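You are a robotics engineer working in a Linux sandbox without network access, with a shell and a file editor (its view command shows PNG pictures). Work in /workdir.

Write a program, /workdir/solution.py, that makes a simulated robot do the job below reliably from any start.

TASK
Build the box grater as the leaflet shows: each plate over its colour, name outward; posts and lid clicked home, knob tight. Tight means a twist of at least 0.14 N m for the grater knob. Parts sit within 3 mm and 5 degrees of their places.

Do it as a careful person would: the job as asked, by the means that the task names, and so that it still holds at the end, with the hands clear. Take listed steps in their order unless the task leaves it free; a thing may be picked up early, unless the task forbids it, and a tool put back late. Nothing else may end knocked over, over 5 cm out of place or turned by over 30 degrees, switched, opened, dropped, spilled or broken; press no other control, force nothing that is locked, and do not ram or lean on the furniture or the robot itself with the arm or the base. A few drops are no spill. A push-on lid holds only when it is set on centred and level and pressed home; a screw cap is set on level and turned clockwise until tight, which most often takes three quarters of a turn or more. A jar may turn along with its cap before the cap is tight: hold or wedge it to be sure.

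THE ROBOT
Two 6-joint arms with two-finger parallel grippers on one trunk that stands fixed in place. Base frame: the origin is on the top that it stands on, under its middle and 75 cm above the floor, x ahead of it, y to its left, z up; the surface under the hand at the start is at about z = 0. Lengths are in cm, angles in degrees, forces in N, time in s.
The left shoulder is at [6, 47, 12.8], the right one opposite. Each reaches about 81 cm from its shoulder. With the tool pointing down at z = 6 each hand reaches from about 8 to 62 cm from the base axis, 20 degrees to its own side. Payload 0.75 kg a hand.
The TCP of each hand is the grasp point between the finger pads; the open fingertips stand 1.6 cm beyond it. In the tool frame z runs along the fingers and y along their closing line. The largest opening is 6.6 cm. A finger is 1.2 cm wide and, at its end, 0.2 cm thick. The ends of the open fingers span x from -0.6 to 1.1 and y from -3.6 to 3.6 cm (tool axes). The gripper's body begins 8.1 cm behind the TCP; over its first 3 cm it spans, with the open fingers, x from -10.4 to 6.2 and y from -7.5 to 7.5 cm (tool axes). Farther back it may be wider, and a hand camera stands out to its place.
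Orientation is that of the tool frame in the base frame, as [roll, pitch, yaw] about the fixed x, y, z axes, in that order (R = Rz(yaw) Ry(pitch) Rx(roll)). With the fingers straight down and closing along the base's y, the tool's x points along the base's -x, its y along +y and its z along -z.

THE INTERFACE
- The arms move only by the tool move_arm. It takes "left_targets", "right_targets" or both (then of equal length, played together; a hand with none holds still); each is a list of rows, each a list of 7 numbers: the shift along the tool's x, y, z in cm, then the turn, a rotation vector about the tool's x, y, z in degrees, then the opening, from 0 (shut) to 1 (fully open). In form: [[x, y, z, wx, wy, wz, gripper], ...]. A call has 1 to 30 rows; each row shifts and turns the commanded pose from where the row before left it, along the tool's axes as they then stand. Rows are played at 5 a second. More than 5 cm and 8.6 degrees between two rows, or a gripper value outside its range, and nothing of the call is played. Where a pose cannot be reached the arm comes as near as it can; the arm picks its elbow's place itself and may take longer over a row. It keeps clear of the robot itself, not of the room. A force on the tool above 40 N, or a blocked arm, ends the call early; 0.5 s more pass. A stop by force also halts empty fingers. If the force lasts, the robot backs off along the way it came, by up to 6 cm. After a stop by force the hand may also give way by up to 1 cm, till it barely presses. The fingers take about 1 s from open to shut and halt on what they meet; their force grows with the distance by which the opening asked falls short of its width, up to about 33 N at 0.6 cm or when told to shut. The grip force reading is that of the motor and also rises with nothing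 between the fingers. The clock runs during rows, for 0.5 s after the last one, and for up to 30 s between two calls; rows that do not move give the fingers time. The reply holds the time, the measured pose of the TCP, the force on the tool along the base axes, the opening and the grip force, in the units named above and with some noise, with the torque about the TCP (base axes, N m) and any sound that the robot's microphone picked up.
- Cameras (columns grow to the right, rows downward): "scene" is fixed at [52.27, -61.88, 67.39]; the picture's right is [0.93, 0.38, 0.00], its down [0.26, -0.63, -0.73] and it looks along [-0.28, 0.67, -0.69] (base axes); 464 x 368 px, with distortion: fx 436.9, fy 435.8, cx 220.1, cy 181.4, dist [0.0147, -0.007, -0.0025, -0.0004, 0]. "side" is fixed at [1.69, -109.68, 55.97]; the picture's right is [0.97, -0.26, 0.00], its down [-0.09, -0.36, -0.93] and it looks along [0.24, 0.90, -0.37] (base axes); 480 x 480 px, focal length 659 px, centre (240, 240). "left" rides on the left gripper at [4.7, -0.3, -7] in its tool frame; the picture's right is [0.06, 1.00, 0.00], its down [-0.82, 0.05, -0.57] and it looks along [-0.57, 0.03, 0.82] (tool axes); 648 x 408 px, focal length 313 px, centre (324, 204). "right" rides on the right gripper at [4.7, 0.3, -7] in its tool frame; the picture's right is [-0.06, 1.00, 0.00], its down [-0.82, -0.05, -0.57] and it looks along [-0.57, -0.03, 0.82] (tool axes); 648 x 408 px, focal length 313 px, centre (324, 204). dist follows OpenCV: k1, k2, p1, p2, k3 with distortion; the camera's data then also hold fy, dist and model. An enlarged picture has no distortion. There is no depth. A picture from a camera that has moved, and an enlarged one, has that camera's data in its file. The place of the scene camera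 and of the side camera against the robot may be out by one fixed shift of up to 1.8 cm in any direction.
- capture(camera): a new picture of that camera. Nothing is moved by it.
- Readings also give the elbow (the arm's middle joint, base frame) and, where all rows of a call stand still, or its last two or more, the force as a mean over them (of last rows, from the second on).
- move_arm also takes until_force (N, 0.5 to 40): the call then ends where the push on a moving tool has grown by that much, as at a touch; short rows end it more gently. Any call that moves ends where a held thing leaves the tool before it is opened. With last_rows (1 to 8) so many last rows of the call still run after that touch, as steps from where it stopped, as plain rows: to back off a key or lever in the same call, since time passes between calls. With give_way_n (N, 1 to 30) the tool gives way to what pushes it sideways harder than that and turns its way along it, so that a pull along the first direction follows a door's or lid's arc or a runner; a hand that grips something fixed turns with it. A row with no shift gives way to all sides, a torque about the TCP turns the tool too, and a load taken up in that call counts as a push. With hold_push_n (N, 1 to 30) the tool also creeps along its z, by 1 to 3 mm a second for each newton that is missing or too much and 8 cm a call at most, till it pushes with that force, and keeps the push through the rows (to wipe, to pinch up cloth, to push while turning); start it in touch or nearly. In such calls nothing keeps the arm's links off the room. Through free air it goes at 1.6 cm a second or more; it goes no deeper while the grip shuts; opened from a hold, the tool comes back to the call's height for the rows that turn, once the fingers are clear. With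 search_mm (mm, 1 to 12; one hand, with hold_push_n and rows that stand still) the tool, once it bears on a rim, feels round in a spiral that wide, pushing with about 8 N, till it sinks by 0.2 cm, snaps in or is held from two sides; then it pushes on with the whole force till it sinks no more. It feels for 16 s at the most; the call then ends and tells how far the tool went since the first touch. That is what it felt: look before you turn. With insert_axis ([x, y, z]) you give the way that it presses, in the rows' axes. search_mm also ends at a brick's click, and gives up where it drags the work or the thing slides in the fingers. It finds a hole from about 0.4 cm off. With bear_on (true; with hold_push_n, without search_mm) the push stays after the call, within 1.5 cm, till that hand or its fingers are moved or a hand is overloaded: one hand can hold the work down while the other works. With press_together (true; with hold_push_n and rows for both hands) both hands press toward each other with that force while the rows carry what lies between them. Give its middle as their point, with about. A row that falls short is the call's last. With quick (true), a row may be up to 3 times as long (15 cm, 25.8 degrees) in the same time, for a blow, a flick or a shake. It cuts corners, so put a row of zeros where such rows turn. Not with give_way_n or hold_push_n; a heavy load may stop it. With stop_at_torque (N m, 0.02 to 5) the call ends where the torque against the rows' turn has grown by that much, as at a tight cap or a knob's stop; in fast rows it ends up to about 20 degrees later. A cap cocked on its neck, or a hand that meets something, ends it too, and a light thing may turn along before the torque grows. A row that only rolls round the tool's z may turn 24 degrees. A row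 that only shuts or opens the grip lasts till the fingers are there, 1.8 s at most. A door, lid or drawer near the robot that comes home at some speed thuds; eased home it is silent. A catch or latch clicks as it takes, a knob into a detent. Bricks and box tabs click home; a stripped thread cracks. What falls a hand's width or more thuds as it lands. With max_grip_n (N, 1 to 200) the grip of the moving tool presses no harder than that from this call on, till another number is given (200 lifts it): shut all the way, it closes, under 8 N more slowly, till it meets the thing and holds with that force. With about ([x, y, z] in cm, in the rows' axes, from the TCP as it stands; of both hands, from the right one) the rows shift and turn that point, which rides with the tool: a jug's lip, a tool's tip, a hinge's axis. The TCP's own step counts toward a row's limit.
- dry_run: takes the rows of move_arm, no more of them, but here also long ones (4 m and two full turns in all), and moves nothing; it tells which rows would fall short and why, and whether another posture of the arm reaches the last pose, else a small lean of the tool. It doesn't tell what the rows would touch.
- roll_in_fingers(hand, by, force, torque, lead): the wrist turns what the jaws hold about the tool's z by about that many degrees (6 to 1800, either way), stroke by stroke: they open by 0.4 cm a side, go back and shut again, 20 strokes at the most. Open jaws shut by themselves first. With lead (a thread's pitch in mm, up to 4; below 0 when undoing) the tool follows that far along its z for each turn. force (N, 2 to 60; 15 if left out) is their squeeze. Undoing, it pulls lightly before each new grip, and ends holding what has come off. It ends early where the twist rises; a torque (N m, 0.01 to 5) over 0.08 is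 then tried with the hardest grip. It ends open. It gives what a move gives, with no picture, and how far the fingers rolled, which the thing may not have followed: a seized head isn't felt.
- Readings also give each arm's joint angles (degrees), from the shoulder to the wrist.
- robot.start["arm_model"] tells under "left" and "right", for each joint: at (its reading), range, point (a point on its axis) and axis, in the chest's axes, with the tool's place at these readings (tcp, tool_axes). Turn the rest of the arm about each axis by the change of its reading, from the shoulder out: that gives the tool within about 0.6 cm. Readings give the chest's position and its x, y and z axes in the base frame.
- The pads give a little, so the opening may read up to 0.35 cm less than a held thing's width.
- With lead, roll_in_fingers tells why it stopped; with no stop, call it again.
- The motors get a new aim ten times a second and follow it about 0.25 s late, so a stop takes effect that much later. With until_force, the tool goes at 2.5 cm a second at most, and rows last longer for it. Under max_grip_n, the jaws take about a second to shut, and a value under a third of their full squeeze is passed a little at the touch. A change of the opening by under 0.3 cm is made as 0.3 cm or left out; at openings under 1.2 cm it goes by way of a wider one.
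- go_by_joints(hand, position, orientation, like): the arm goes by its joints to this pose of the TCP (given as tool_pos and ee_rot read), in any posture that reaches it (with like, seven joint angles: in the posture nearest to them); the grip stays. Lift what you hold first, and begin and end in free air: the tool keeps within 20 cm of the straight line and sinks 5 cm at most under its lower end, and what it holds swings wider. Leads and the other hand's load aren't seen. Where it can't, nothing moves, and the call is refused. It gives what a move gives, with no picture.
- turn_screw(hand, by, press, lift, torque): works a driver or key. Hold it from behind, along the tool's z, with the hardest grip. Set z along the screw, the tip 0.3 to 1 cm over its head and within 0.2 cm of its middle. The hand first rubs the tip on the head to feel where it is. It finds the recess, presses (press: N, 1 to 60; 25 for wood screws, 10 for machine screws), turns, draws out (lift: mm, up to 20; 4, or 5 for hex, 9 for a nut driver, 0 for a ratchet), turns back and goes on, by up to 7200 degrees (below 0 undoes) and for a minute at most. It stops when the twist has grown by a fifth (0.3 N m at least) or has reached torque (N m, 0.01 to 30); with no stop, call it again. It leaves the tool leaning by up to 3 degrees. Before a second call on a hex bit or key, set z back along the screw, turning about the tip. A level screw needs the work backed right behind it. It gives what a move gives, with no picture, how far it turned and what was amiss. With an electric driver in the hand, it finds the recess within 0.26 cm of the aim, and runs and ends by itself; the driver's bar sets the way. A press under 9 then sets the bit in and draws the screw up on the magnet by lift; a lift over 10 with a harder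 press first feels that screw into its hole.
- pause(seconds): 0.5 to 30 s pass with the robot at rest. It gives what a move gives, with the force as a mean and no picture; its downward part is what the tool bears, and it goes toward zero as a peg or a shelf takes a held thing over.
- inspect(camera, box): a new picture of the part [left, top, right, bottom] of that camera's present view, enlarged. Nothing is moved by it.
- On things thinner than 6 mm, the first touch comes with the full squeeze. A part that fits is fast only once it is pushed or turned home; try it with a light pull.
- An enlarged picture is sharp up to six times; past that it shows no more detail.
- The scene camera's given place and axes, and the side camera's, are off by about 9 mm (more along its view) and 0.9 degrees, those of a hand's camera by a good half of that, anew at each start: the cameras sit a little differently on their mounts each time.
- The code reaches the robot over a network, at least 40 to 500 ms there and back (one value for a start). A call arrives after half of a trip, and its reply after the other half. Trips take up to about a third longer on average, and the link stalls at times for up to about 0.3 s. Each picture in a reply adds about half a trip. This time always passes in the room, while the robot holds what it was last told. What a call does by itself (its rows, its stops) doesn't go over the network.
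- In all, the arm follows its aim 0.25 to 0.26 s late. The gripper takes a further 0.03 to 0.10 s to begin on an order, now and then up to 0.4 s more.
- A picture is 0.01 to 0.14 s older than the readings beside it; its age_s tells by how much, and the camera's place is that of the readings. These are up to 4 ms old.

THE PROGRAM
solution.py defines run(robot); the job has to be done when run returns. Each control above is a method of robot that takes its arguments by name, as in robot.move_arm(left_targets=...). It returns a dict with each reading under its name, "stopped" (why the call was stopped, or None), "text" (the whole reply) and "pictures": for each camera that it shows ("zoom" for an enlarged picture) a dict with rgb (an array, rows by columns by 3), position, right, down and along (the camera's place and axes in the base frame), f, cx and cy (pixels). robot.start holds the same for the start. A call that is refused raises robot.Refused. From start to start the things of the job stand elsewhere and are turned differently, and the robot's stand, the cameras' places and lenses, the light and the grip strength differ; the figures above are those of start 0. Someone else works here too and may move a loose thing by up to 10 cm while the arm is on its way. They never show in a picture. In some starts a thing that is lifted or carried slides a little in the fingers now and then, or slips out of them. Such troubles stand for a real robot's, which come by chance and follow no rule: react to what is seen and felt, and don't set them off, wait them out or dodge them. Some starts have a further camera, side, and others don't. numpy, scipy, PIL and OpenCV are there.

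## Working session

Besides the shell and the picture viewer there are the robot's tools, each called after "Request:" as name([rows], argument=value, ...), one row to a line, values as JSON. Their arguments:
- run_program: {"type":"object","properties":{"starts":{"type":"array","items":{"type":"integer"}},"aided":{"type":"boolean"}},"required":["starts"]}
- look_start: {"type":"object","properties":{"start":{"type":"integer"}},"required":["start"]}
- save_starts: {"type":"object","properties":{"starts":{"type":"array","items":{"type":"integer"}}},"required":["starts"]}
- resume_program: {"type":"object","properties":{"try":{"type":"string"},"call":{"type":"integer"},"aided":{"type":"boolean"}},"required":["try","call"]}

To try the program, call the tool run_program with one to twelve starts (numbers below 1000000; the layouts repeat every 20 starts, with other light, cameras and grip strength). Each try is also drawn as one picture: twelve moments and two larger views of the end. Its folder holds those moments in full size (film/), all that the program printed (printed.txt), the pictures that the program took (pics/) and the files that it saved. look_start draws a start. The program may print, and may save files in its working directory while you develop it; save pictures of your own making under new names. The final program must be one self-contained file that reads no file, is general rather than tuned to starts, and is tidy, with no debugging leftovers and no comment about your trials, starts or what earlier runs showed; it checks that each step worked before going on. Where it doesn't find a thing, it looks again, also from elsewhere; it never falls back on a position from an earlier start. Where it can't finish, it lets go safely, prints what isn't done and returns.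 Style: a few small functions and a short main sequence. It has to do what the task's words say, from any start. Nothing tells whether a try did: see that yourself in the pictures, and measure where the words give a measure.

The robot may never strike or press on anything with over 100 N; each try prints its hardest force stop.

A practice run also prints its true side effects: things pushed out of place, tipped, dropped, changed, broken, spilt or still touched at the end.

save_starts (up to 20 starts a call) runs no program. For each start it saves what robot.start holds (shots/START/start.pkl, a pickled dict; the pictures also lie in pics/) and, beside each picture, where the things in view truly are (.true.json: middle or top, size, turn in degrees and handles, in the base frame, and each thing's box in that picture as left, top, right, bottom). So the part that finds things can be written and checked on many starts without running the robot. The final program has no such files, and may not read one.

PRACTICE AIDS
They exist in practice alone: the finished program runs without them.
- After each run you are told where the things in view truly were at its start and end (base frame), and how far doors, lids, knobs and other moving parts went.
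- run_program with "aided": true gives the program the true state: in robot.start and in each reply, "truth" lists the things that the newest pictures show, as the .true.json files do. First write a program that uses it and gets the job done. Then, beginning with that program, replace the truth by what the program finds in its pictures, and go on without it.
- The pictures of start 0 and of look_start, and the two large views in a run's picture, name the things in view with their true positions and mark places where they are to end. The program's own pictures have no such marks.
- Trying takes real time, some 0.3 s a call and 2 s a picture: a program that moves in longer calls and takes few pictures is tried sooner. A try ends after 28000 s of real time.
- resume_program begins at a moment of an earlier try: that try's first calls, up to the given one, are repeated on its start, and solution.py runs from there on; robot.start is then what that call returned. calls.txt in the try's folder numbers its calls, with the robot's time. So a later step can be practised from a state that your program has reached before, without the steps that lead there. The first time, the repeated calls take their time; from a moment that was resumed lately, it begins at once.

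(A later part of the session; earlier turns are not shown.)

Request:
run_program(starts=[0,1,2,3,4,6,8,9,13,17,19,25])

```text
start 0: the program ran to its end; ended at 776 s after 349 calls; force stops 0; side effects: none; picture: runs/057_start0/film.png
truly, at the start (base frame, cm): grater base middle [31.0, -12.0, 1.5], turned -90.0 degrees; coarse grating plate middle [37.2, -29.6, 7.3], turned -90.0 degrees; medium grating plate middle [25.2, -29.6, 7.3], turned -90.0 degrees; fine grating plate middle [43.2, -29.6, 7.3], turned -90.0 degrees; zest grating plate middle [31.2, -29.6, 7.3], turned -90.0 degrees; grooved post middle [43.6, 16.3, 8.8], turned -89.0 degrees; grooved post middle [43.7, 11.3, 8.8], turned -89.0 degrees; grooved post middle [43.8, 6.3, 8.8], turned -89.0 degrees; grooved post middle [43.9, 1.3, 8.8], turned -89.0 degrees; grater lid middle [31.6, 9.8, 3.0], turned -3.0 degrees; grater knob middle [35.6, 26.7, 1.9], turned 64.0 degrees; grater frame board middle [35.2, 8.6, 1.4], turned -89.0 degrees; grater plate board middle [34.5, -33.6, 1.4], turned -90.0 degrees; grater leaflet middle [61.0, -13.1, 13.3], turned -91.0 degrees
truly, at the end (base frame, cm): grater base middle [31.1, -11.9, 1.5], turned -90.0 degrees; coarse grating plate middle [26.5, -11.9, 9.5], turned -90.0 degrees; medium grating plate middle [31.1, -16.4, 9.5], turned 0.0 degrees; fine grating plate middle [35.5, -12.0, 9.5], turned 90.0 degrees; zest grating plate middle [31.1, -7.4, 9.5], turned 180.0 degrees; grooved post middle [26.6, -16.4, 9.4], turned -90.0 degrees; grooved post middle [35.6, -16.5, 9.4], turned -90.0 degrees; grooved post middle [26.6, -7.4, 9.4], turned -90.0 degrees; grooved post middle [35.6, -7.5, 9.4], turned -90.0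 degrees; grater lid middle [31.1, -11.9, 18.8], turned 0.0 degrees; grater knob middle [52.2, 38.9, 2.1], turned -65.0 degrees; grater plate board middle [34.5, -33.6, 1.4], turned -90.0 degrees; grater frame board middle [35.2, 8.6, 1.4], turned -89.0 degrees; grater leaflet middle [61.0, -13.1, 13.3], turned -91.0 degrees; checked towel middle [64.2, 35.5, 1.9], its own corners [[60.2, 45.6, 0.1], [54.9, 35.7, 0.5], [71.9, 30.1, 1.0], [72.2, 33.5, 0.1]], 22% lying open
[245 550s] TROUBLE install red plate Trouble('the red plate is not over its place')
[253 571s] TROUBLE install red plate Trouble('the red plate is not over its place')
[305 674s] DROP knob [42.01 14.85 13.    9.85 -9.97 23.98]
[307 676s] TROUBLE install knob Trouble('dropped on purpose')
[332 738s] TROUBLE install knob Trouble('no hand can take the knob')
[334 742s] TROUBLE install knob Trouble('no hand can take the knob')
[336 746s] TROUBLE install knob Trouble('no hand can take the knob')
[338 751s] TROUBLE install knob Trouble('no hand can take the knob')
[340 755s] TROUBLE install knob Trouble('no hand can take the knob')
[342 759s] TROUBLE install knob Trouble('no hand can take the knob')
[344 763s] TROUBLE install knob Trouble('no hand can take the knob')
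[346 767s] TROUBLE install knob Trouble('no hand can take the knob')
[348 771s] TROUBLE install knob Trouble('no hand can take the knob')
Stopped: no hand can take the knob. Not done: knob
[349 776s] END real 1196 cpu 97

start 1: the program ran to its end; ended at 881 s after 381 calls; force stops 0; side effects: none; picture: runs/057_start1/film.png
truly, at the start (base frame, cm): grater base middle [31.0, -12.0, 1.5], turned -90.0 degrees; coarse grating plate middle [38.5, -30.5, 7.3], turned -92.0 degrees; medium grating plate middle [26.5, -30.0, 7.3], turned -92.0 degrees; fine grating plate middle [44.5, -30.8, 7.3], turned -92.0 degrees; zest grating plate middle [32.5, -30.3, 7.3], turned -92.0 degrees; grooved post middle [43.0, 17.1, 8.8], turned -90.0 degrees; grooved post middle [43.0, 12.1, 8.8], turned -90.0 degrees; grooved post middle [43.0, 7.1, 8.8], turned -90.0 degrees; grooved post middle [43.0, 2.1, 8.8], turned -90.0 degrees; grater lid middle [31.3, 15.0, 3.0], turned -171.0 degrees; grater knob middle [43.7, 29.5, 1.9], turned -2.0 degrees; grater frame board middle [34.5, 9.6, 1.4], turned -90.0 degrees; grater plate board middle [35.6, -34.4, 1.4], turned -92.0 degrees; grater leaflet middle [61.6, -14.1, 13.3], turned -89.0 degrees; checked towel middle [64.1, 35.4, 1.9], its own corners [[60.2, 45.6, 0.1], [54.9, 36.1, 0.1], [71.9, 30.1, 1.0], [72.2, 33.5, 0.1]], 22% lying open
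truly, at the end (base frame, cm): grater base middle [31.3, -11.8, 1.5], turned -90.0 degrees; coarse grating plate middle [26.8, -11.9, 9.5], turned -90.0 degrees; medium grating plate middle [31.3, -16.3, 9.5], turned 0.0 degrees; fine grating plate middle [35.8, -11.9, 9.5], turned 90.0 degrees; zest grating plate middle [31.3, -7.3, 9.5], turned 180.0 degrees; grooved post middle [26.8, -16.3, 9.4], turned -90.0 degrees; grooved post middle [35.8, -16.3, 9.4], turned -91.0 degrees; grooved post middle [26.8, -7.3, 9.4], turned -91.0 degrees; grooved post middle [35.8, -7.3, 9.4], turned -89.0 degrees; grater lid middle [31.3, -11.8, 18.8], turned -91.0 degrees; grater knob middle [50.1, 9.0, 1.9], turned 71.0 degrees; grater plate board middle [35.6, -34.4, 1.4], turned -92.0 degrees; grater frame board middle [34.5, 9.6, 1.4], turned -90.0 degrees; grater leaflet middle [61.6, -14.2, 13.3], turned -89.0 degrees; checked towel middle [64.1, 35.4, 1.9], its own corners [[60.2, 45.6, 0.1], [54.9, 36.1, 0.1], [71.9, 30.1, 1.0], [72.2, 33.5, 0.1]], 22% lying open
[87 218s] DROP post [42.91 12.17  3.72  1.33  0.43 -3.47]
[89 221s] TROUBLE install post Trouble('dropped on purpose')
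[100 248s] TROUBLE install post Trouble('the post is not over its place')
[109 269s] TROUBLE install post Trouble('the post is not over its place')
[126 305s] TROUBLE install post Trouble('the post does not go in')
[178 419s] DROP post [43.06  2.06  3.88  0.74 -0.18 -2.75]
[180 421s] TROUBLE install post Trouble('dropped on purpose')
[190 448s] TROUBLE install post Trouble('the post is not over its place')
[353 822s] DROP knob [ 47.12  14.98  12.01  -4.25   1.   -15.57]
[355 825s] TROUBLE install knob Trouble('dropped on purpose')
[364 844s] TROUBLE install knob Trouble('no hand can take the knob')
[366 848s] TROUBLE install knob Trouble('no hand can take the knob')
[368 852s] TROUBLE install knob Trouble('no hand can take the knob')
[370 856s] TROUBLE install knob Trouble('no hand can take the knob')
[372 860s] TROUBLE install knob Trouble('no hand can take the knob')
[374 864s] TROUBLE install knob Trouble('no hand can take the knob')
[376 868s] TROUBLE install knob Trouble('no hand can take the knob')
[378 872s] TROUBLE install knob Trouble('no hand can take the knob')
[380 876s] TROUBLE install knob Trouble('no hand can take the knob')
Stopped: no hand can take the knob. Not done: knob
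[381 881s] END real 1357 cpu 87

start 2: the program ran to its end; ended at 952 s after 449 calls; force stops 0; side effects: none; picture: runs/057_start2/film.png
truly, at the start (base frame, cm): grater base middle [26.0, -7.0, 1.5], turned -90.0 degrees; coarse grating plate middle [32.6, -26.5, 7.3], turned -87.0 degrees; medium grating plate middle [20.6, -27.2, 7.3], turned -87.0 degrees; fine grating plate middle [38.5, -26.2, 7.3], turned -87.0 degrees; zest grating plate middle [26.6, -26.8, 7.3], turned -87.0 degrees; grooved post middle [38.0, 22.1, 8.8], turned -90.0 degrees; grooved post middle [38.0, 17.1, 8.8], turned -90.0 degrees; grooved post middle [38.0, 12.1, 8.8], turned -90.0 degrees; grooved post middle [38.0, 7.1, 8.8], turned -90.0 degrees; grater lid middle [24.5, 10.6, 3.0], turned -90.0 degrees; grater knob middle [11.6, 32.8, 1.9], turned -150.0 degrees; grater frame board middle [29.5, 14.6, 1.4], turned -90.0 degrees; grater plate board middle [30.1, -30.6, 1.4], turned -87.0 degrees; grater leaflet middle [56.5, -4.1, 13.3], turned -89.0 degrees; checked towel middle [59.1, 40.4, 1.9], its own corners [[55.2, 50.6, 0.1], [49.8, 41.1, 0.1], [66.9, 35.1, 1.0], [67.2, 38.5, 0.1]], 22% lying open
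truly, at the end (base frame, cm): grater base middle [27.0, -7.9, 1.5], turned -94.0 degrees; coarse grating plate middle [22.5, -7.6, 9.5], turned -94.0 degrees; medium grating plate middle [26.7, -12.4, 9.5], turned -4.0 degrees; fine grating plate middle [31.5, -8.2, 9.5], turned 86.0 degrees; zest grating plate middle [27.4, -3.4, 9.5], turned 176.0 degrees; grooved post middle [22.2, -12.1, 9.4], turned -94.0 degrees; grooved post middle [31.2, -12.7, 9.4], turned -95.0 degrees; grooved post middle [22.9, -3.1, 9.4], turned -93.0 degrees; grooved post middle [31.8, -3.7, 9.4], turned -95.0 degrees; grater lid middle [27.0, -7.9, 18.8], turned -4.0 degrees; grater knob middle [27.0, -7.9, 21.7], turned -109.0 degrees; grater plate board middle [30.1, -30.6, 1.4], turned -87.0 degrees; grater frame board middle [29.5, 14.6, 1.4], turned -90.0 degrees; checked towel middle [59.1, 40.4, 1.9], its own corners [[55.2, 50.6, 0.1], [49.8, 41.1, 0.1], [66.9, 35.1, 1.0], [67.2, 38.5, 0.1]], 22% lying open; grater leaflet middle [56.5, -4.1, 13.3], turned -89.0 degrees
[192 434s] TROUBLE install blue plate Trouble('the plate sticks')
The grater is built.
[449 952s] END real 1525 cpu 74

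start 3: the program ran to its end; ended at 805 s after 357 calls; force stops 0; side effects: none; picture: runs/057_start3/film.png
truly, at the start (base frame, cm): grater base middle [31.0, -7.0, 1.5], turned -90.0 degrees; coarse grating plate middle [39.7, -25.8, 7.3], turned -90.0 degrees; medium grating plate middle [27.7, -25.8, 7.3], turned -90.0 degrees; fine grating plate middle [45.7, -25.9, 7.3], turned -90.0 degrees; zest grating plate middle [33.7, -25.8, 7.3], turned -90.0 degrees; grooved post middle [43.0, 22.1, 8.8], turned -90.0 degrees; grooved post middle [43.0, 17.1, 8.8], turned -90.0 degrees; grooved post middle [43.0, 12.1, 8.8], turned -90.0 degrees; grooved post middle [43.0, 7.1, 8.8], turned -90.0 degrees; grater lid middle [29.5, 10.6, 3.0], turned -90.0 degrees; grater knob middle [42.9, 33.5, 1.9], turned 43.0 degrees; grater frame board middle [34.5, 14.6, 1.4], turned -90.0 degrees; grater plate board middle [36.9, -29.8, 1.4], turned -90.0 degrees; grater leaflet middle [61.6, -9.2, 13.3], turned -89.0 degrees
truly, at the end (base frame, cm): grater base middle [30.9, -6.8, 1.5], turned -90.0 degrees; coarse grating plate middle [26.5, -6.8, 9.5], turned -90.0 degrees; medium grating plate middle [30.9, -11.3, 9.5], turned 0.0 degrees; fine grating plate middle [35.4, -6.7, 9.5], turned 90.0 degrees; zest grating plate middle [31.0, -2.2, 9.5], turned -180.0 degrees; grooved post middle [26.5, -11.3, 9.4], turned -90.0 degrees; grooved post middle [35.5, -11.3, 9.4], turned -90.0 degrees; grooved post middle [26.4, -2.3, 9.4], turned -89.0 degrees; grooved post middle [35.4, -2.3, 9.4], turned -90.0 degrees; grater lid middle [30.9, -6.8, 18.8], turned -90.0 degrees; grater knob middle [56.6, 18.2, 2.1], turned 167.0 degrees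; grater plate board middle [36.9, -29.8, 1.4], turned -90.0 degrees; grater frame board middle [34.5, 14.6, 1.4], turned -90.0 degrees; grater leaflet middle [61.6, -9.2, 13.3], turned -89.0 degrees; checked towel middle [64.1, 40.4, 1.9], its own corners [[60.2, 50.6, 0.1], [54.9, 41.1, 0.1], [71.9, 35.1, 1.0], [72.2, 38.5, 0.1]], 22% lying open
[152 361s] DROP blue plate [  45.93  -25.7     3.82    4.17    1.78 -179.89]
[154 363s] TROUBLE install blue plate Trouble('dropped on purpose')
[193 456s] DROP orange plate [  28.02  -25.41    4.69    3.41    2.64 -179.69]
[195 458s] TROUBLE install orange plate Trouble('dropped on purpose')
[318 719s] DROP knob [46.08 17.23 16.72  7.36  0.88 -5.11]
[320 722s] TROUBLE install knob Trouble('dropped on purpose')
[334 755s] TROUBLE install knob Trouble('the knob has been pushed into the open')
[342 773s] TROUBLE install knob Trouble('no hand can take the knob')
[344 777s] TROUBLE install knob Trouble('no hand can take the knob')
[346 781s] TROUBLE install knob Trouble('no hand can take the knob')
[348 785s] TROUBLE install knob Trouble('no hand can take the knob')
[350 788s] TROUBLE install knob Trouble('no hand can take the knob')
[352 792s] TROUBLE install knob Trouble('no hand can take the knob')
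[354 796s] TROUBLE install knob Trouble('no hand can take the knob')
[356 800s] TROUBLE install knob Trouble('no hand can take the knob')
Stopped: no hand can take the knob. Not done: knob
[357 805s] END real 1185 cpu 89

start 4: the program ran to its end; ended at 977 s after 321 calls; force stops 0; side effects: none; picture: runs/057_start4/film.png
truly, at the start (base frame, cm): grater base middle [31.8, -5.8, 1.5], turned -88.0 degrees; coarse grating plate middle [37.9, -26.2, 7.3], turned -93.0 degrees; medium grating plate middle [25.9, -25.6, 7.3], turned -93.0 degrees; fine grating plate middle [43.9, -26.4, 7.3], turned -93.0 degrees; zest grating plate middle [31.9, -25.9, 7.3], turned -93.0 degrees; grooved post middle [42.7, 22.3, 8.8], turned -89.0 degrees; grooved post middle [42.7, 17.3, 8.8], turned -89.0 degrees; grooved post middle [42.8, 12.3, 8.8], turned -89.0 degrees; grooved post middle [42.8, 7.3, 8.8], turned -89.0 degrees; grater lid middle [29.3, 10.6, 3.0], turned -89.0 degrees; grater knob middle [40.4, 34.8, 1.9], turned 104.0 degrees; grater plate board middle [35.0, -30.0, 1.4], turned -93.0 degrees; grater frame board middle [34.3, 14.7, 1.4], turned -89.0 degrees; grater leaflet middle [61.7, -10.6, 13.3], turned -92.0 degrees
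truly, at the end (base frame, cm): grater base middle [22.7, -10.3, 2.8], turned -24.0 degrees; coarse grating plate middle [37.9, -26.2, 7.3], turned -93.0 degrees; medium grating plate middle [25.9, -25.6, 7.3], turned -93.0 degrees; fine grating plate middle [43.9, -26.4, 7.3], turned -93.0 degrees; zest grating plate middle [31.9, -25.9, 7.3], turned -93.0 degrees; grooved post middle [25.1, -16.6, 10.4], turned -24.0 degrees; grooved post middle [28.8, -8.4, 10.7], turned -25.0 degrees; grooved post middle [16.9, -13.0, 10.8], turned -24.0 degrees; grooved post middle [17.2, -2.5, 0.9], turned -64.0 degrees; grater lid middle [29.0, 11.1, 3.0], turned -89.0 degrees; grater knob middle [40.4, 34.8, 1.9], turned 104.0 degrees; grater plate board middle [35.0, -30.1, 1.4], turned -93.0 degrees; grater frame board middle [34.2, 14.7, 1.4], turned -89.0 degrees; grater leaflet middle [61.7, -10.6, 13.3], turned -92.0 degrees; checked towel middle [64.1, 40.4, 1.9], its own corners [[60.2, 50.6, 0.1], [54.8, 41.1, 0.1], [71.9, 35.1, 1.0], [72.2, 38.5, 0.1]], 22% lying open
[140 327s] DROP post [34.67 -0.01  6.87  0.66  0.03 14.25]
[142 329s] TROUBLE install post Trouble('dropped on purpose')
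[160 378s] TROUBLE install post Trouble('no room for the hand')
[164 389s] TROUBLE install post Trouble('no room for the hand')
[180 422s] TROUBLE install post Trouble('the base is not where it was')
[204 512s] TROUBLE in recover Trouble('the base is not to be found')
[225 596s] TROUBLE in recover Trouble('the base is not to be found')
[247 684s] TROUBLE in recover Trouble('the base is not to be found')
[268 769s] TROUBLE in recover Trouble('the base is not to be found')
[292 862s] TROUBLE in recover Trouble('the base is not to be found')
[313 949s] TROUBLE in recover Trouble('the base is not to be found')
Stopped: the base is not to be found. Not done: post, lid, knob, blue plate, yellow plate, red plate, orange plate
[321 977s] END real 1873 cpu 354

start 6: the program ran to its end; ended at 1139 s after 523 calls; force stops 0; side effects: none; picture: runs/057_start6/film.png
truly, at the start (base frame, cm): grater base middle [33.4, -6.2, 1.5], turned -89.0 degrees; coarse grating plate middle [37.2, -24.6, 7.3], turned -90.0 degrees; medium grating plate middle [25.2, -24.6, 7.3], turned -90.0 degrees; fine grating plate middle [43.2, -24.6, 7.3], turned -90.0 degrees; zest grating plate middle [31.2, -24.6, 7.3], turned -90.0 degrees; grooved post middle [43.5, 22.5, 8.8], turned -90.0 degrees; grooved post middle [43.6, 17.5, 8.8], turned -90.0 degrees; grooved post middle [43.6, 12.5, 8.8], turned -90.0 degrees; grooved post middle [43.6, 7.5, 8.8], turned -90.0 degrees; grater lid middle [30.1, 10.9, 3.0], turned -90.0 degrees; grater knob middle [37.6, 26.3, 2.7], turned -7.0 degrees; grater plate board middle [34.5, -28.6, 1.4], turned -90.0 degrees; grater frame board middle [35.1, 14.9, 1.4], turned -90.0 degrees; grater leaflet middle [63.1,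 -3.8, 13.3], turned -90.0 degrees
truly, at the end (base frame, cm): grater base middle [31.4, -7.7, 1.5], turned -90.0 degrees; coarse grating plate middle [27.0, -7.7, 9.5], turned -90.0 degrees; medium grating plate middle [31.3, -12.3, 9.5], turned 0.0 degrees; fine grating plate middle [35.9, -7.8, 9.5], turned 90.0 degrees; zest grating plate middle [31.4, -3.2, 9.5], turned 180.0 degrees; grooved post middle [26.9, -12.2, 9.4], turned -91.0 degrees; grooved post middle [35.9, -12.3, 9.4], turned -90.0 degrees; grooved post middle [27.0, -3.2, 9.4], turned 1.0 degrees; grooved post middle [36.0, -3.3, 9.4], turned -90.0 degrees; grater lid middle [31.4, -7.7, 18.8], turned 0.0 degrees; grater knob middle [31.4, -7.7, 21.7], turned 1.0 degrees; grater plate board middle [34.5, -28.6, 1.4], turned -90.0 degrees; grater frame board middle [35.1, 15.0, 1.4], turned -90.0 degrees; checked towel middle [64.1, 40.4, 1.9], its own corners [[60.2, 50.6, 0.1], [54.8, 41.1, 0.1], [71.9, 35.1, 1.0], [72.2, 38.5, 0.1]], 22% lying open
[122 284s] DROP post [37.56  9.58 13.06  6.61  1.2  -1.55]
[124 286s] TROUBLE install post Trouble('dropped on purpose')
[139 330s] TROUBLE install post Trouble('the post has been pushed into the open')
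[250 573s] DROP orange plate [  26.53  -24.06    6.7     3.9     3.37 -178.49]
[252 575s] TROUBLE install orange plate Trouble('dropped on purpose')
[349 781s] TROUBLE install lid Trouble('the lid is not where it was')
[384 852s] TROUBLE install knob Trouble('the knob is not where it was')
[399 886s] DROP knob [ 37.21   9.51  16.48  10.77 -11.88  26.5 ]
[401 888s] TROUBLE install knob Trouble('dropped on purpose')
The grater is built.
[523 1139s] END real 1754 cpu 100

start 8: the program ran to its end; ended at 1164 s after 359 calls; force stops 0; side effects: none; picture: runs/057_start8/film.png
truly, at the start (base frame, cm): grater base middle [31.0, -12.0, 1.5], turned -90.0 degrees; coarse grating plate middle [39.1, -31.0, 7.3], turned -90.0 degrees; medium grating plate middle [27.1, -30.9, 7.3], turned -90.0 degrees; fine grating plate middle [45.1, -31.0, 7.3], turned -90.0 degrees; zest grating plate middle [33.1, -31.0, 7.3], turned -90.0 degrees; grooved post middle [41.9, 16.2, 8.8], turned -91.0 degrees; grooved post middle [41.8, 11.2, 8.8], turned -91.0 degrees; grooved post middle [41.7, 6.2, 8.8], turned -91.0 degrees; grooved post middle [41.6, 1.2, 8.8], turned -91.0 degrees; grater lid middle [25.8, 22.0, 2.8], turned -119.0 degrees; grater knob middle [44.4, 28.2, 1.9], turned -26.0 degrees; grater frame board middle [33.3, 8.8, 1.4], turned -91.0 degrees; grater plate board middle [36.4, -35.0, 1.4], turned -90.0 degrees; grater leaflet middle [62.0, -12.9, 13.3], turned -89.0 degrees; checked towel middle [64.1, 35.4, 1.9], its own corners [[60.2, 45.6, 0.1], [54.8, 36.1, 0.1], [71.9, 30.1, 1.0], [72.2, 33.5, 0.1]], 22% lying open
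truly, at the end (base frame, cm): grater base middle [37.4, -17.3, 7.1], turned 148.0 degrees; coarse grating plate middle [39.9, -31.0, 7.3], turned -90.0 degrees; medium grating plate middle [27.1, -30.9, 7.3], turned -90.0 degrees; fine grating plate middle [49.9, -36.6, 2.1], turned -170.0 degrees; zest grating plate middle [32.9, -31.0, 7.3], turned -90.0 degrees; grooved post middle [37.9, -8.5, 2.1], turned 148.0 degrees; grooved post middle [37.5, -7.9, 11.0], turned 148.0 degrees; grooved post middle [45.6, -13.2, 2.7], turned 148.0 degrees; grooved post middle [48.1, -20.6, 1.5], turned -150.0 degrees; grater lid middle [25.7, 22.1, 2.8], turned -119.0 degrees; grater knob middle [44.4, 28.2, 1.9], turned -26.0 degrees; grater plate board middle [36.4, -35.0, 1.4], turned -90.0 degrees; grater frame board middle [33.1, 8.9, 1.4], turned -91.0 degrees; grater leaflet middle [62.2, -12.9, 13.3], turned -88.0 degrees; checked towel middle [64.1, 35.4, 1.9], its own corners [[60.2, 45.6, 0.1], [54.8, 36.1, 0.1], [71.9, 30.1, 1.0], [72.2, 33.5, 0.1]], 22% lying open
[84 210s] DROP post [41.32 10.98  6.49  1.44  0.45 -3.39]
[86 213s] TROUBLE install post Trouble('dropped on purpose')
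[96 240s] TROUBLE install post Trouble('the post is not over its place')
[104 258s] TROUBLE install post Trouble('the post is not over its place')
[112 275s] TROUBLE install post Trouble('the post is not over its place')
[160 382s] DROP post [35.59 -8.1   5.8   0.06 -0.04 -1.81]
[162 385s] TROUBLE install post Trouble('dropped on purpose')
[183 445s] TROUBLE install post Trouble('the base is not where it was')
[205 533s] TROUBLE in recover Trouble('the base is not to be found')
[226 621s] TROUBLE in recover Trouble('the base is not to be found')
[248 712s] TROUBLE in recover Trouble('the base is not to be found')
[269 800s] TROUBLE in recover Trouble('the base is not to be found')
[291 888s] TROUBLE in recover Trouble('the base is not to be found')
[312 976s] TROUBLE in recover Trouble('the base is not to be found')
[334 1063s] TROUBLE in recover Trouble('the base is not to be found')
[356 1150s] TROUBLE in recover Trouble('the base is not to be found')
Stopped: the base is not to be found. Not done: post, lid, knob, blue plate, yellow plate, red plate, orange plate
[359 1164s] END real 2061 cpu 429

start 9: the program ran to its end; ended at 714 s after 336 calls; force stops 0; side effects: none; picture: runs/057_start9/film.png
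truly, at the start (base frame, cm): grater base middle [26.0, -12.0, 1.5], turned -90.0 degrees; coarse grating plate middle [32.2, -29.6, 7.3], turned -90.0 degrees; medium grating plate middle [20.2, -29.6, 7.3], turned -90.0 degrees; fine grating plate middle [38.2, -29.6, 7.3], turned -90.0 degrees; zest grating plate middle [26.2, -29.6, 7.3], turned -90.0 degrees; grooved post middle [36.6, 16.4, 8.8], turned -94.0 degrees; grooved post middle [36.3, 11.5, 8.8], turned -94.0 degrees; grooved post middle [36.0, 6.5, 8.8], turned -94.0 degrees; grooved post middle [35.6, 1.5, 8.8], turned -94.0 degrees; grater lid middle [16.4, 17.5, 2.8], turned -108.0 degrees; grater knob middle [27.8, 15.5, 2.7], turned -9.0 degrees; grater plate board middle [29.5, -33.6, 1.4], turned -90.0 degrees; grater frame board middle [27.6, 9.5, 1.4], turned -94.0 degrees; grater leaflet middle [56.6, -22.3, 13.3], turned -93.0 degrees
truly, at the end (base frame, cm): grater base middle [25.9, -11.9, 1.5], turned -91.0 degrees; coarse grating plate middle [21.4, -11.7, 9.5], turned -91.0 degrees; medium grating plate middle [25.8, -16.3, 9.5], turned -1.0 degrees; fine grating plate middle [30.3, -11.9, 9.5], turned 89.0 degrees; zest grating plate middle [25.9, -7.3, 9.5], turned 178.0 degrees; grooved post middle [21.3, -16.3, 9.4], turned -91.0 degrees; grooved post middle [30.3, -16.4, 9.4], turned -91.0 degrees; grooved post middle [21.5, -7.3, 9.4], turned -90.0 degrees; grooved post middle [30.5, -7.4, 9.4], turned -91.0 degrees; grater lid middle [14.5, 13.9, 2.9], turned -114.0 degrees; grater knob middle [27.8, 15.5, 2.7], turned -9.0 degrees; grater plate board middle [29.5, -33.6, 1.4], turned -90.0 degrees; grater leaflet middle [56.6, -22.3, 13.3], turned -93.0 degrees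; grater frame board middle [27.6, 9.5, 1.4], turned -94.0 degrees; checked towel middle [59.1, 35.4, 1.9], its own corners [[55.2, 45.6, 0.1], [49.9, 36.1, 0.1], [66.9, 30.1, 1.0], [67.2, 33.5, 0.1]], 22% lying open
[91 217s] TROUBLE install post Trouble('the post does not go in')
[124 288s] TROUBLE install post Trouble('the post does not go in')
[134 310s] TROUBLE install post Trouble('the post does not go in')
[208 465s] DROP orange plate [  20.01  -28.97    3.89    4.38    1.78 -178.92]
[210 468s] TROUBLE install orange plate Trouble('dropped on purpose')
[309 668s] DROP lid [14.81 13.61 11.28 -5.48 -6.88 69.34]
[311 670s] TROUBLE install lid Trouble('dropped on purpose')
[317 682s] TROUBLE install lid Trouble('no room for the hand')
[319 687s] TROUBLE install lid Trouble('no room for the hand')
[321 690s] TROUBLE install lid Trouble('no room for the hand')
[323 693s] TROUBLE install lid Trouble('no room for the hand')
[325 696s] TROUBLE install lid Trouble('no room for the hand')
[327 699s] TROUBLE install lid Trouble('no room for the hand')
[329 702s] TROUBLE install lid Trouble('no room for the hand')
[331 705s] TROUBLE install lid Trouble('no room for the hand')
[333 708s] TROUBLE install lid Trouble('no room for the hand')
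Stopped: no room for the hand. Not done: lid, knob
[336 714s] END real 1064 cpu 69

start 13: the program ran to its end; ended at 1275 s after 446 calls; force stops 0; side effects: none; picture: runs/057_start13/film.png
truly, at the start (base frame, cm): grater base middle [26.2, -0.8, 1.5], turned -91.0 degrees; coarse grating plate middle [33.6, -20.8, 7.3], turned -91.0 degrees; medium grating plate middle [21.6, -20.6, 7.3], turned -91.0 degrees; fine grating plate middle [39.6, -20.9, 7.3], turned -91.0 degrees; zest grating plate middle [27.6, -20.7, 7.3], turned -91.0 degrees; grooved post middle [38.0, 27.1, 8.8], turned -90.0 degrees; grooved post middle [38.0, 22.1, 8.8], turned -90.0 degrees; grooved post middle [38.0, 17.1, 8.8], turned -90.0 degrees; grooved post middle [38.0, 12.1, 8.8], turned -90.0 degrees; grater lid middle [24.5, 15.6, 3.0], turned -90.0 degrees; grater knob middle [30.6, 38.8, 1.9], turned 17.0 degrees; grater frame board middle [29.5, 19.6, 1.4], turned -90.0 degrees; grater plate board middle [30.8, -24.7, 1.4], turned -91.0 degrees; grater leaflet middle [55.8, 3.0, 13.3], turned -90.0 degrees
truly, at the end (base frame, cm): grater base middle [12.3, 4.2, 1.5], turned -45.0 degrees; coarse grating plate middle [33.6, -20.8, 7.3], turned -91.0 degrees; medium grating plate middle [21.6, -20.6, 7.3], turned -91.0 degrees; fine grating plate middle [39.6, -20.9, 7.3], turned -91.0 degrees; zest grating plate middle [27.6, -20.7, 7.3], turned -91.0 degrees; grooved post middle [12.2, -2.2, 9.4], turned -47.0 degrees; grooved post middle [18.6, 4.1, 9.4], turned -45.0 degrees; grooved post middle [5.9, 4.2, 9.4], turned -135.0 degrees; grooved post middle [9.9, 8.1, 10.0], turned -174.0 degrees; grater lid middle [28.0, 19.0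, 3.0], turned -89.0 degrees; grater knob middle [30.6, 38.8, 1.9], turned 17.0 degrees; grater plate board middle [30.8, -24.7, 1.4], turned -91.0 degrees; grater frame board middle [32.6, 22.6, 1.4], turned -90.0 degrees; checked towel middle [59.1, 45.4, 1.9], its own corners [[55.2, 55.6, 0.1], [49.8, 46.1, 0.1], [66.9, 40.1, 1.0], [67.2, 43.5, 0.1]], 22% lying open; grater leaflet middle [55.8, 3.0, 13.3], turned -90.0 degrees
[98 251s] DROP post [38.38 22.07  3.78  0.09 -0.01 -2.45]
[100 254s] TROUBLE install post Trouble('dropped on purpose')
[110 281s] TROUBLE install post Trouble('the post is not over its place')
[134 335s] DROP post [38.53 17.02  4.45  0.02  0.27 -5.51]
[136 337s] TROUBLE install post Trouble('dropped on purpose')
[146 364s] TROUBLE install post Trouble('the post is not over its place')
[164 407s] TROUBLE install post Trouble('the post does not go in')
[172 426s] TROUBLE install post Trouble('the post is not over its place')
[180 444s] TROUBLE install post Trouble('the post is not over its place')
[185 452s] TROUBLE install post Trouble('the base is not where it was')
[187 459s] TROUBLE in recover Trouble('stopped in row 13 (left hand): the held thing left the tool; the commanded pose is now the measured one')
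[247 682s] TROUBLE install post Trouble('the post is not to be found')
[294 869s] TROUBLE install post Trouble('the post is not to be found')
[311 919s] TROUBLE install post Trouble('the base is not where it was')
[324 961s] TROUBLE install post Trouble('the post is not over its place')
[330 972s] TROUBLE install post Trouble('the base is not where it was')
[343 1015s] TROUBLE install post Trouble('the post is not over its place')
[351 1031s] TROUBLE install post Trouble('the base is not where it was')
[364 1074s] TROUBLE install post Trouble('the post is not over its place')
[372 1090s] TROUBLE install post Trouble('the base is not where it was')
[385 1133s] TROUBLE install post Trouble('the post is not over its place')
[412 1187s] TROUBLE install post Trouble('the post is not where it was')
[438 1251s] TROUBLE install post Trouble('the base is not where it was')
Stopped: the base is not where it was. Not done: post, lid, knob, blue plate, yellow plate, red plate, orange plate
[446 1275s] END real 1978 cpu 305

start 17: the program ran to its end; ended at 505 s after 209 calls; force stops 1, the hardest at 52 N; side effects: gr base is still touched; gr post1 is still touched; gr post0 is still touched; picture: runs/057_start17/film.png
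truly, at the start (base frame, cm): grater base middle [26.0, -2.0, 1.5], turned -90.0 degrees; coarse grating plate middle [34.3, -21.0, 7.3], turned -92.0 degrees; medium grating plate middle [22.3, -20.6, 7.3], turned -92.0 degrees; fine grating plate middle [40.3, -21.3, 7.3], turned -92.0 degrees; zest grating plate middle [28.3, -20.8, 7.3], turned -92.0 degrees; grooved post middle [38.0, 27.1, 8.8], turned -90.0 degrees; grooved post middle [38.0, 22.1, 8.8], turned -90.0 degrees; grooved post middle [38.0, 17.1, 8.8], turned -90.0 degrees; grooved post middle [38.0, 12.1, 8.8], turned -90.0 degrees; grater lid middle [25.7, 19.0, 3.0], turned -14.0 degrees; grater knob middle [19.3, 36.0, 1.9], turned 111.0 degrees; grater frame board middle [29.5, 19.6, 1.4], turned -90.0 degrees; grater plate board middle [31.4, -24.9, 1.4], turned -92.0 degrees; grater leaflet middle [56.9, -1.8, 13.3], turned -90.0 degrees; checked towel middle [59.1, 45.4, 1.9], its own corners [[55.2, 55.6, 0.1], [49.9, 46.1, 0.1], [66.9, 40.1, 1.0], [67.2, 43.5, 0.1]], 22% lying open
truly, at the end (base frame, cm): grater base middle [23.1, 35.3, 6.0], turned -75.0 degrees; coarse grating plate middle [34.3, -21.0, 7.3], turned -92.0 degrees; medium grating plate middle [22.3, -20.6, 7.3], turned -92.0 degrees; fine grating plate middle [40.3, -21.3, 7.3], turned -92.0 degrees; zest grating plate middle [28.3, -20.8, 7.3], turned -92.0 degrees; grooved post middle [20.7, 33.5, 15.7], turned -75.0 degrees; grooved post middle [29.4, 35.1, 14.0], turned -76.0 degrees; grooved post middle [38.0, 17.1, 8.8], turned -90.0 degrees; grooved post middle [38.0, 12.1, 8.8], turned -90.0 degrees; grater lid middle [25.7, 19.0, 3.0], turned -14.0 degrees; grater knob middle [17.2, 36.8, 2.3], turned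 124.0 degrees; grater frame board middle [29.5, 19.6, 1.4], turned -90.0 degrees; grater plate board middle [31.4, -24.9, 1.4], turned -92.0 degrees; checked towel middle [59.1, 45.4, 1.9], its own corners [[55.2, 55.6, 0.1], [49.9, 46.1, 0.1], [66.9, 40.1, 1.0], [67.2, 43.5, 0.1]], 22% lying open; grater leaflet middle [56.9, -1.8, 13.3], turned -90.0 degrees
[105 270s] DROP post [38.51 22.22  3.69 -0.12  0.25 -0.99]
[107 272s] TROUBLE install post Trouble('dropped on purpose')
[117 299s] TROUBLE install post Trouble('the post is not over its place')
[135 338s] TROUBLE install post Trouble('the post does not go in')
[152 374s] TROUBLE install post Trouble('the post does not go in')
[169 410s] TROUBLE install post Trouble('the post does not go in')
[177 428s] TROUBLE install post Trouble('the post is not over its place')
[185 446s] TROUBLE install post Trouble('the post is not over its place')
[193 464s] TROUBLE install post Trouble('the post is not over its place')
[201 482s] TROUBLE install post Trouble('the post is not over its place')
[206 491s] TROUBLE install post Trouble('the base is not where it was')
Stopped: the base is not where it was. Not done: post, post, post, lid, knob, blue plate, yellow plate, red plate, orange plate
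[209 505s] END real 859 cpu 73

start 19: the program ran to its end; ended at 1125 s after 515 calls; force stops 0; side effects: none; picture: runs/057_start19/film.png
truly, at the start (base frame, cm): grater base middle [31.0, -2.0, 1.5], turned -90.0 degrees; coarse grating plate middle [38.7, -20.4, 7.3], turned -92.0 degrees; medium grating plate middle [26.7, -19.9, 7.3], turned -92.0 degrees; fine grating plate middle [44.7, -20.6, 7.3], turned -92.0 degrees; zest grating plate middle [32.7, -20.1, 7.3], turned -92.0 degrees; grooved post middle [43.0, 27.1, 8.8], turned -90.0 degrees; grooved post middle [43.0, 22.1, 8.8], turned -90.0 degrees; grooved post middle [43.0, 17.1, 8.8], turned -90.0 degrees; grooved post middle [43.0, 12.1, 8.8], turned -90.0 degrees; grater lid middle [29.6, 20.7, 3.0], turned 113.0 degrees; grater knob middle [41.9, 39.2, 1.9], turned 23.0 degrees; grater plate board middle [35.8, -24.3, 1.4], turned -92.0 degrees; grater frame board middle [34.5, 19.6, 1.4], turned -90.0 degrees; grater leaflet middle [61.7, 5.0, 13.3], turned -92.0 degrees
truly, at the end (base frame, cm): grater base middle [27.9, -5.3, 1.5], turned -85.0 degrees; coarse grating plate middle [23.4, -5.8, 9.5], turned -84.0 degrees; medium grating plate middle [28.4, -9.8, 9.5], turned 5.0 degrees; fine grating plate middle [32.4, -4.8, 9.5], turned 96.0 degrees; zest grating plate middle [27.6, -0.7, 9.5], turned -175.0 degrees; grooved post middle [23.9, -10.2, 9.4], turned -84.0 degrees; grooved post middle [32.8, -9.4, 9.4], turned -85.0 degrees; grooved post middle [23.0, -1.2, 9.4], turned -85.0 degrees; grooved post middle [32.0, -0.4, 9.4], turned -84.0 degrees; grater lid middle [27.9, -5.3, 18.8], turned -174.0 degrees; grater knob middle [27.9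, -5.3, 21.7], turned -18.0 degrees; grater plate board middle [35.8, -24.8, 1.4], turned -91.0 degrees; grater frame board middle [34.5, 19.6, 1.4], turned -90.0 degrees
[78 181s] DROP post [43.99 27.01  4.7  -0.17 -0.1   0.63]
[80 184s] TROUBLE install post Trouble('dropped on purpose')
[212 470s] DROP orange plate [ 26.4  -20.58  21.34 -10.32   3.04 177.28]
[214 472s] TROUBLE install orange plate Trouble('dropped on purpose')
[357 801s] DROP lid [31.49 21.31 16.47  1.57  2.22 22.69]
[359 803s] TROUBLE install lid Trouble('dropped on purpose')
[408 900s] DROP knob [ 42.07  25.8    8.5  -19.6   17.77 -40.46]
[410 902s] TROUBLE install knob Trouble('dropped on purpose')
The grater is built.
[515 1125s] END real 1754 cpu 113

start 25: the program ran to its end; ended at 528 s after 230 calls; force stops 0; side effects: none; picture: runs/057_start25/film.png
truly, at the start (base frame, cm): grater base middle [31.0, -7.0, 1.5], turned -90.0 degrees; coarse grating plate middle [37.2, -24.6, 7.3], turned -90.0 degrees; medium grating plate middle [25.2, -24.6, 7.3], turned -90.0 degrees; fine grating plate middle [43.2, -24.6, 7.3], turned -90.0 degrees; zest grating plate middle [31.2, -24.6, 7.3], turned -90.0 degrees; grooved post middle [41.8, 21.6, 8.8], turned -88.0 degrees; grooved post middle [42.0, 16.6, 8.8], turned -88.0 degrees; grooved post middle [42.1, 11.6, 8.8], turned -88.0 degrees; grooved post middle [42.2, 6.6, 8.8], turned -88.0 degrees; grater lid middle [28.3, 19.4, 3.0], turned 126.0 degrees; grater knob middle [43.6, 34.0, 1.9], turned 34.0 degrees; grater frame board middle [33.5, 13.8, 1.4], turned -88.0 degrees; grater plate board middle [34.5, -28.6, 1.4], turned -90.0 degrees; grater leaflet middle [61.5, -1.4, 13.3], turned -90.0 degrees
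truly, at the end (base frame, cm): grater base middle [30.8, -6.9, 1.5], turned -90.0 degrees; coarse grating plate middle [37.2, -24.5, 7.3], turned -90.0 degrees; medium grating plate middle [25.2, -24.6, 7.3], turned -90.0 degrees; fine grating plate middle [44.4, -6.3, 0.4], turned 100.0 degrees; zest grating plate middle [31.2, -24.6, 7.3], turned -90.0 degrees; grooved post middle [26.3, -11.4, 9.4], turned -90.0 degrees; grooved post middle [35.3, -11.4, 9.4], turned -90.0 degrees; grooved post middle [26.3, -2.4, 9.4], turned -90.0 degrees; grooved post middle [35.3, -2.4, 9.4], turned -90.0 degrees; grater lid middle [28.3, 19.4, 3.0], turned 126.0 degrees; grater knob middle [43.6, 34.0, 1.9], turned 34.0 degrees; grater plate board middle [34.5, -28.6, 1.4], turned -90.0 degrees; grater frame board middle [33.5, 13.8, 1.4], turned -88.0 degrees; checked towel middle [64.1, 40.4, 1.9], its own corners [[60.2, 50.6, 0.1], [54.9, 41.1, 0.1], [71.9, 35.1, 1.0], [72.2, 38.5, 0.1]], 22% lying open
[159 356s] DROP blue plate [ 43.68 -24.55   4.54  -3.36  -1.34 179.44]
[161 358s] TROUBLE install blue plate Trouble('dropped on purpose')
[180 397s] TROUBLE install blue plate Trouble('the fingers missed the blue plate')
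[197 447s] TROUBLE install blue plate Trouble('the blue plate has been pushed into the open')
[206 473s] TROUBLE install blue plate Trouble('the blue plate is not where it was')
[217 504s] TROUBLE install blue plate Trouble('no room for the hand')
[219 510s] TROUBLE install blue plate Trouble('no room for the hand')
[221 512s] TROUBLE install blue plate Trouble('no room for the hand')
[223 515s] TROUBLE install blue plate Trouble('no room for the hand')
[225 518s] TROUBLE install blue plate Trouble('no room for the hand')
[227 521s] TROUBLE install blue plate Trouble('no room for the hand')
Stopped: no room for the hand. Not done: lid, knob, blue plate, yellow plate, red plate, orange plate
[230 528s] END real 781 cpu 91
```

```bash
cd /workdir; dev/lg 057_start17 100 210 150 | grep -v -E "fit watch" | awk '/fit align/{n++; if(n>2) next} !/fit align/{n=0} /fit measure/{m++; if(m>1) next} !/fit measure/{m=0} {print}' | head -70
```

```text
[101 263s] fit confirm post [34] [-0.08 0.09 0.04 -0.15 0.1 -0.98] 1.0 46 at [38.62 22.14 0.84]
[104 268s] gap 1.7 grip 32.9
[105 270s] DROP post [38.51 22.22 3.69 -0.12 0.25 -0.99]
[107 272s] TROUBLE install post Trouble('dropped on purpose')
[111 282s] fit measure post [35] [ 0.09 -0.08 -0. -0.07 -0.14 -0.05] 1.0 26 at [33.59 -8.36 6.03]
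[111 282s] held [-0.05 0.06 0.04 -0.07 -0.07 0.13]
[116 294s] fit align post [36, 37] [ 0.1 0.85 0.4 4.99 -0.61 0.72] 0.85 110 at [33.61 -8.42 6.32]
[116 294s] fit align post [36, 37] [ 0.1 0.85 0.39 4.98 -0.61 0.86] 0.86 110 at [33.61 -8.42 6.31]
[116 294s] held [ 0.36 -0. 0.15 -1.73 5.1 -1.01]
[117 299s] TROUBLE install post Trouble('the post is not over its place')
[120 303s] fit measure post [38] [ 0.01 -0.19 0. -0.04 0. -0.02] 1.0 20 at [33.53 -8.14 5.62]
[120 303s] held [-0.13 0.01 0.13 0.01 -0.04 0.01]
[125 315s] fit align post [39, 40] [ 0.06 0.12 0.36 -0.41 -0.15 0.06] 0.85 165 at [33.34 -8.14 4.67]
[125 315s] fit align post [39, 40] [ 0.06 0.13 0.16 -0.25 -0.2 0.54] 0.85 166 at [33.34 -8.13 4.46]
[125 315s] held [-0.12 0.03 -0.39 -0.15 -0.41 0.07]
[135 338s] ! ['heard: snap']
[135 338s] guide -3.0 [ 0.17 -0.53 2.31]
[135 338s] TROUBLE install post Trouble('the post does not go in')
[137 340s] fit measure post [41] [-0.05 -0.22 -0.01 -0.24 -0.18 0.04] 1.0 20 at [33.05 -8.22 4.12]
[137 340s] held [-0.12 -0.07 0.14 -0.16 -0.23 0.1 ]
[142 352s] fit align post [42, 43] [ 0.09 0.26 0.29 0.12 -0.37 0.7 ] 0.8 164 at [33.16 -8.03 4.38]
[142 352s] fit align post [42, 43] [ 0.09 0.26 0.29 0.08 -0.4 0.86] 0.82 164 at [33.16 -8.03 4.37]
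[142 352s] held [-0.02 0.02 -0.38 -0.88 0.07 -0.34]
[152 374s] guide -3.0 [ 0.12 -0.48 2.07]
[152 374s] TROUBLE install post Trouble('the post does not go in')
[154 376s] fit measure post [44] [ 0.01 -0.03 -0. 0.01 -0.26 0.01] 1.0 20 at [32.83 -7.8 3.87]
[154 376s] held [-0.02 -0.02 0.03 -0.19 0.02 0.18]
[159 388s] fit align post [45, 46] [ 0.07 0.23 0.12 0.15 -0.04 -0.19] 0.82 160 at [32.88 -7.81 3.96]
[159 388s] fit align post [45, 46] [ 0.07 0.22 0.13 0.12 -0.04 -0.2 ] 0.82 160 at [32.88 -7.82 3.97]
[159 388s] held [ 0.06 0.05 -0.24 -0.07 -0.04 0.02]
[169 410s] guide -3.0 [ 0.01 -0.39 0.75]
[169 410s] TROUBLE install post Trouble('the post does not go in')
[171 412s] fit measure post [47] [ 0.03 0.07 -0.01 0.29 -0.47 0.02] 1.0 19 at [32.49 -7.6 2.55]
[171 412s] held [ 0.03 -0.03 -0.01 -0.35 0.31 0.29]
[176 423s] fit align post [48, 49] [ 0.01 -0.01 0.59 -1.73 -0.43 -1. ] 0.88 162 at [32.32 -7.54 3.12]
[176 423s] fit align post [48, 49] [ 0.01 -0.01 0.58 -1.69 -0.42 -1.23] 0.88 164 at [32.32 -7.53 3.11]
[176 423s] held [ 0.93 -0.01 0.7 0.78 -1.57 1.6 ]
[177 428s] TROUBLE install post Trouble('the post is not over its place')
[179 430s] fit measure post [50] [ 0.03 -0.12 -0. -0.14 -0.17 0.02] 1.0 15 at [31.46 -6.54 1.43]
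[179 430s] held [-0.07 0. 0.06 -0.14 -0.14 0.11]
[184 442s] fit align post [51, 52] [ 0.1 -0.41 0.02 -3.54 -0.85 -0.85] 0.97 146 at [31.44 -6.92 1.41]
[184 442s] fit align post [51, 52] [ 0.11 -0.41 0.02 -3.55 -0.87 -1.01] 0.97 146 at [31.45 -6.92 1.41]
[184 442s] held [ 0.1 -0.04 -0.13 0.03 -3.48 1.38]
[185 446s] TROUBLE install post Trouble('the post is not over its place')
[187 448s] fit measure post [53] [ 0.02 -0.21 0.01 -0.5 0.12 -0. ] 1.0 18 at [30.25 -6.07 1.58]
[187 448s] held [-0.11 0.03 0.07 0.11 -0.5 -0.05]
[192 460s] fit align post [54, 55] [-0.06 -0.31 -0.11 -3.13 -0.94 -0.65] 0.99 142 at [30.19 -6.41 1.39]
[192 460s] held [ 0.22 -0.21 -0.03 -0.2 -3.08 1.25]
[193 464s] TROUBLE install post Trouble('the post is not over its place')
[195 466s] fit measure post [56] [ 0.09 -0.22 0.12 -0.81 0.6 -0.13] 1.0 19 at [29.29 -5.59 1.81]
[195 466s] held [-0.15 0.18 -0.06 0.61 -0.79 -0.2 ]
[200 477s] fit align post [57, 58] [ 0.14 -0.96 0.03 -3.17 -0.63 0.24] 0.91 150 at [29.31 -6.84 1.71]
[200 477s] fit align post [57, 58] [ 0.12 -0.95 -0.16 -3.11 -0.54 0.46] 0.92 149 at [29.29 -6.82 1.52]
[200 477s] held [-0.3 0.04 0.38 -0.53 -3.14 0.07]
[201 482s] TROUBLE install post Trouble('the post is not over its place')
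[203 484s] fit measure post [59] [-0.25 0.22 -0.01 -1.46 1.37 0.12] 1.0 20 at [28.25 -5.9 2.22]
[203 484s] held [ 0.39 -0.02 -0.22 1.18 -1.44 -0.74]
[206 491s] TROUBLE install post Trouble('the base is not where it was')
[208 501s] ! ['stopped in row 30 (left hand): the force on the tool passed its limit at 52 N (the readings are from after the stop); the commanded pos
[209 505s] END real 859 cpu 73
```

```bash
cd /workdir; python3 dev/off.py 2 057_start17:35 36 37 | head; ls runs/057_start17/o03[4-7]*
```

```text
runs/057_start17/o034_confirm_post.jpg
runs/057_start17/o035_held.jpg
runs/057_start17/o036_held.jpg
runs/057_start17/o036_watch_grater.jpg
runs/057_start17/o037_held.jpg
runs/057_start17/o037_watch_grater.jpg
```

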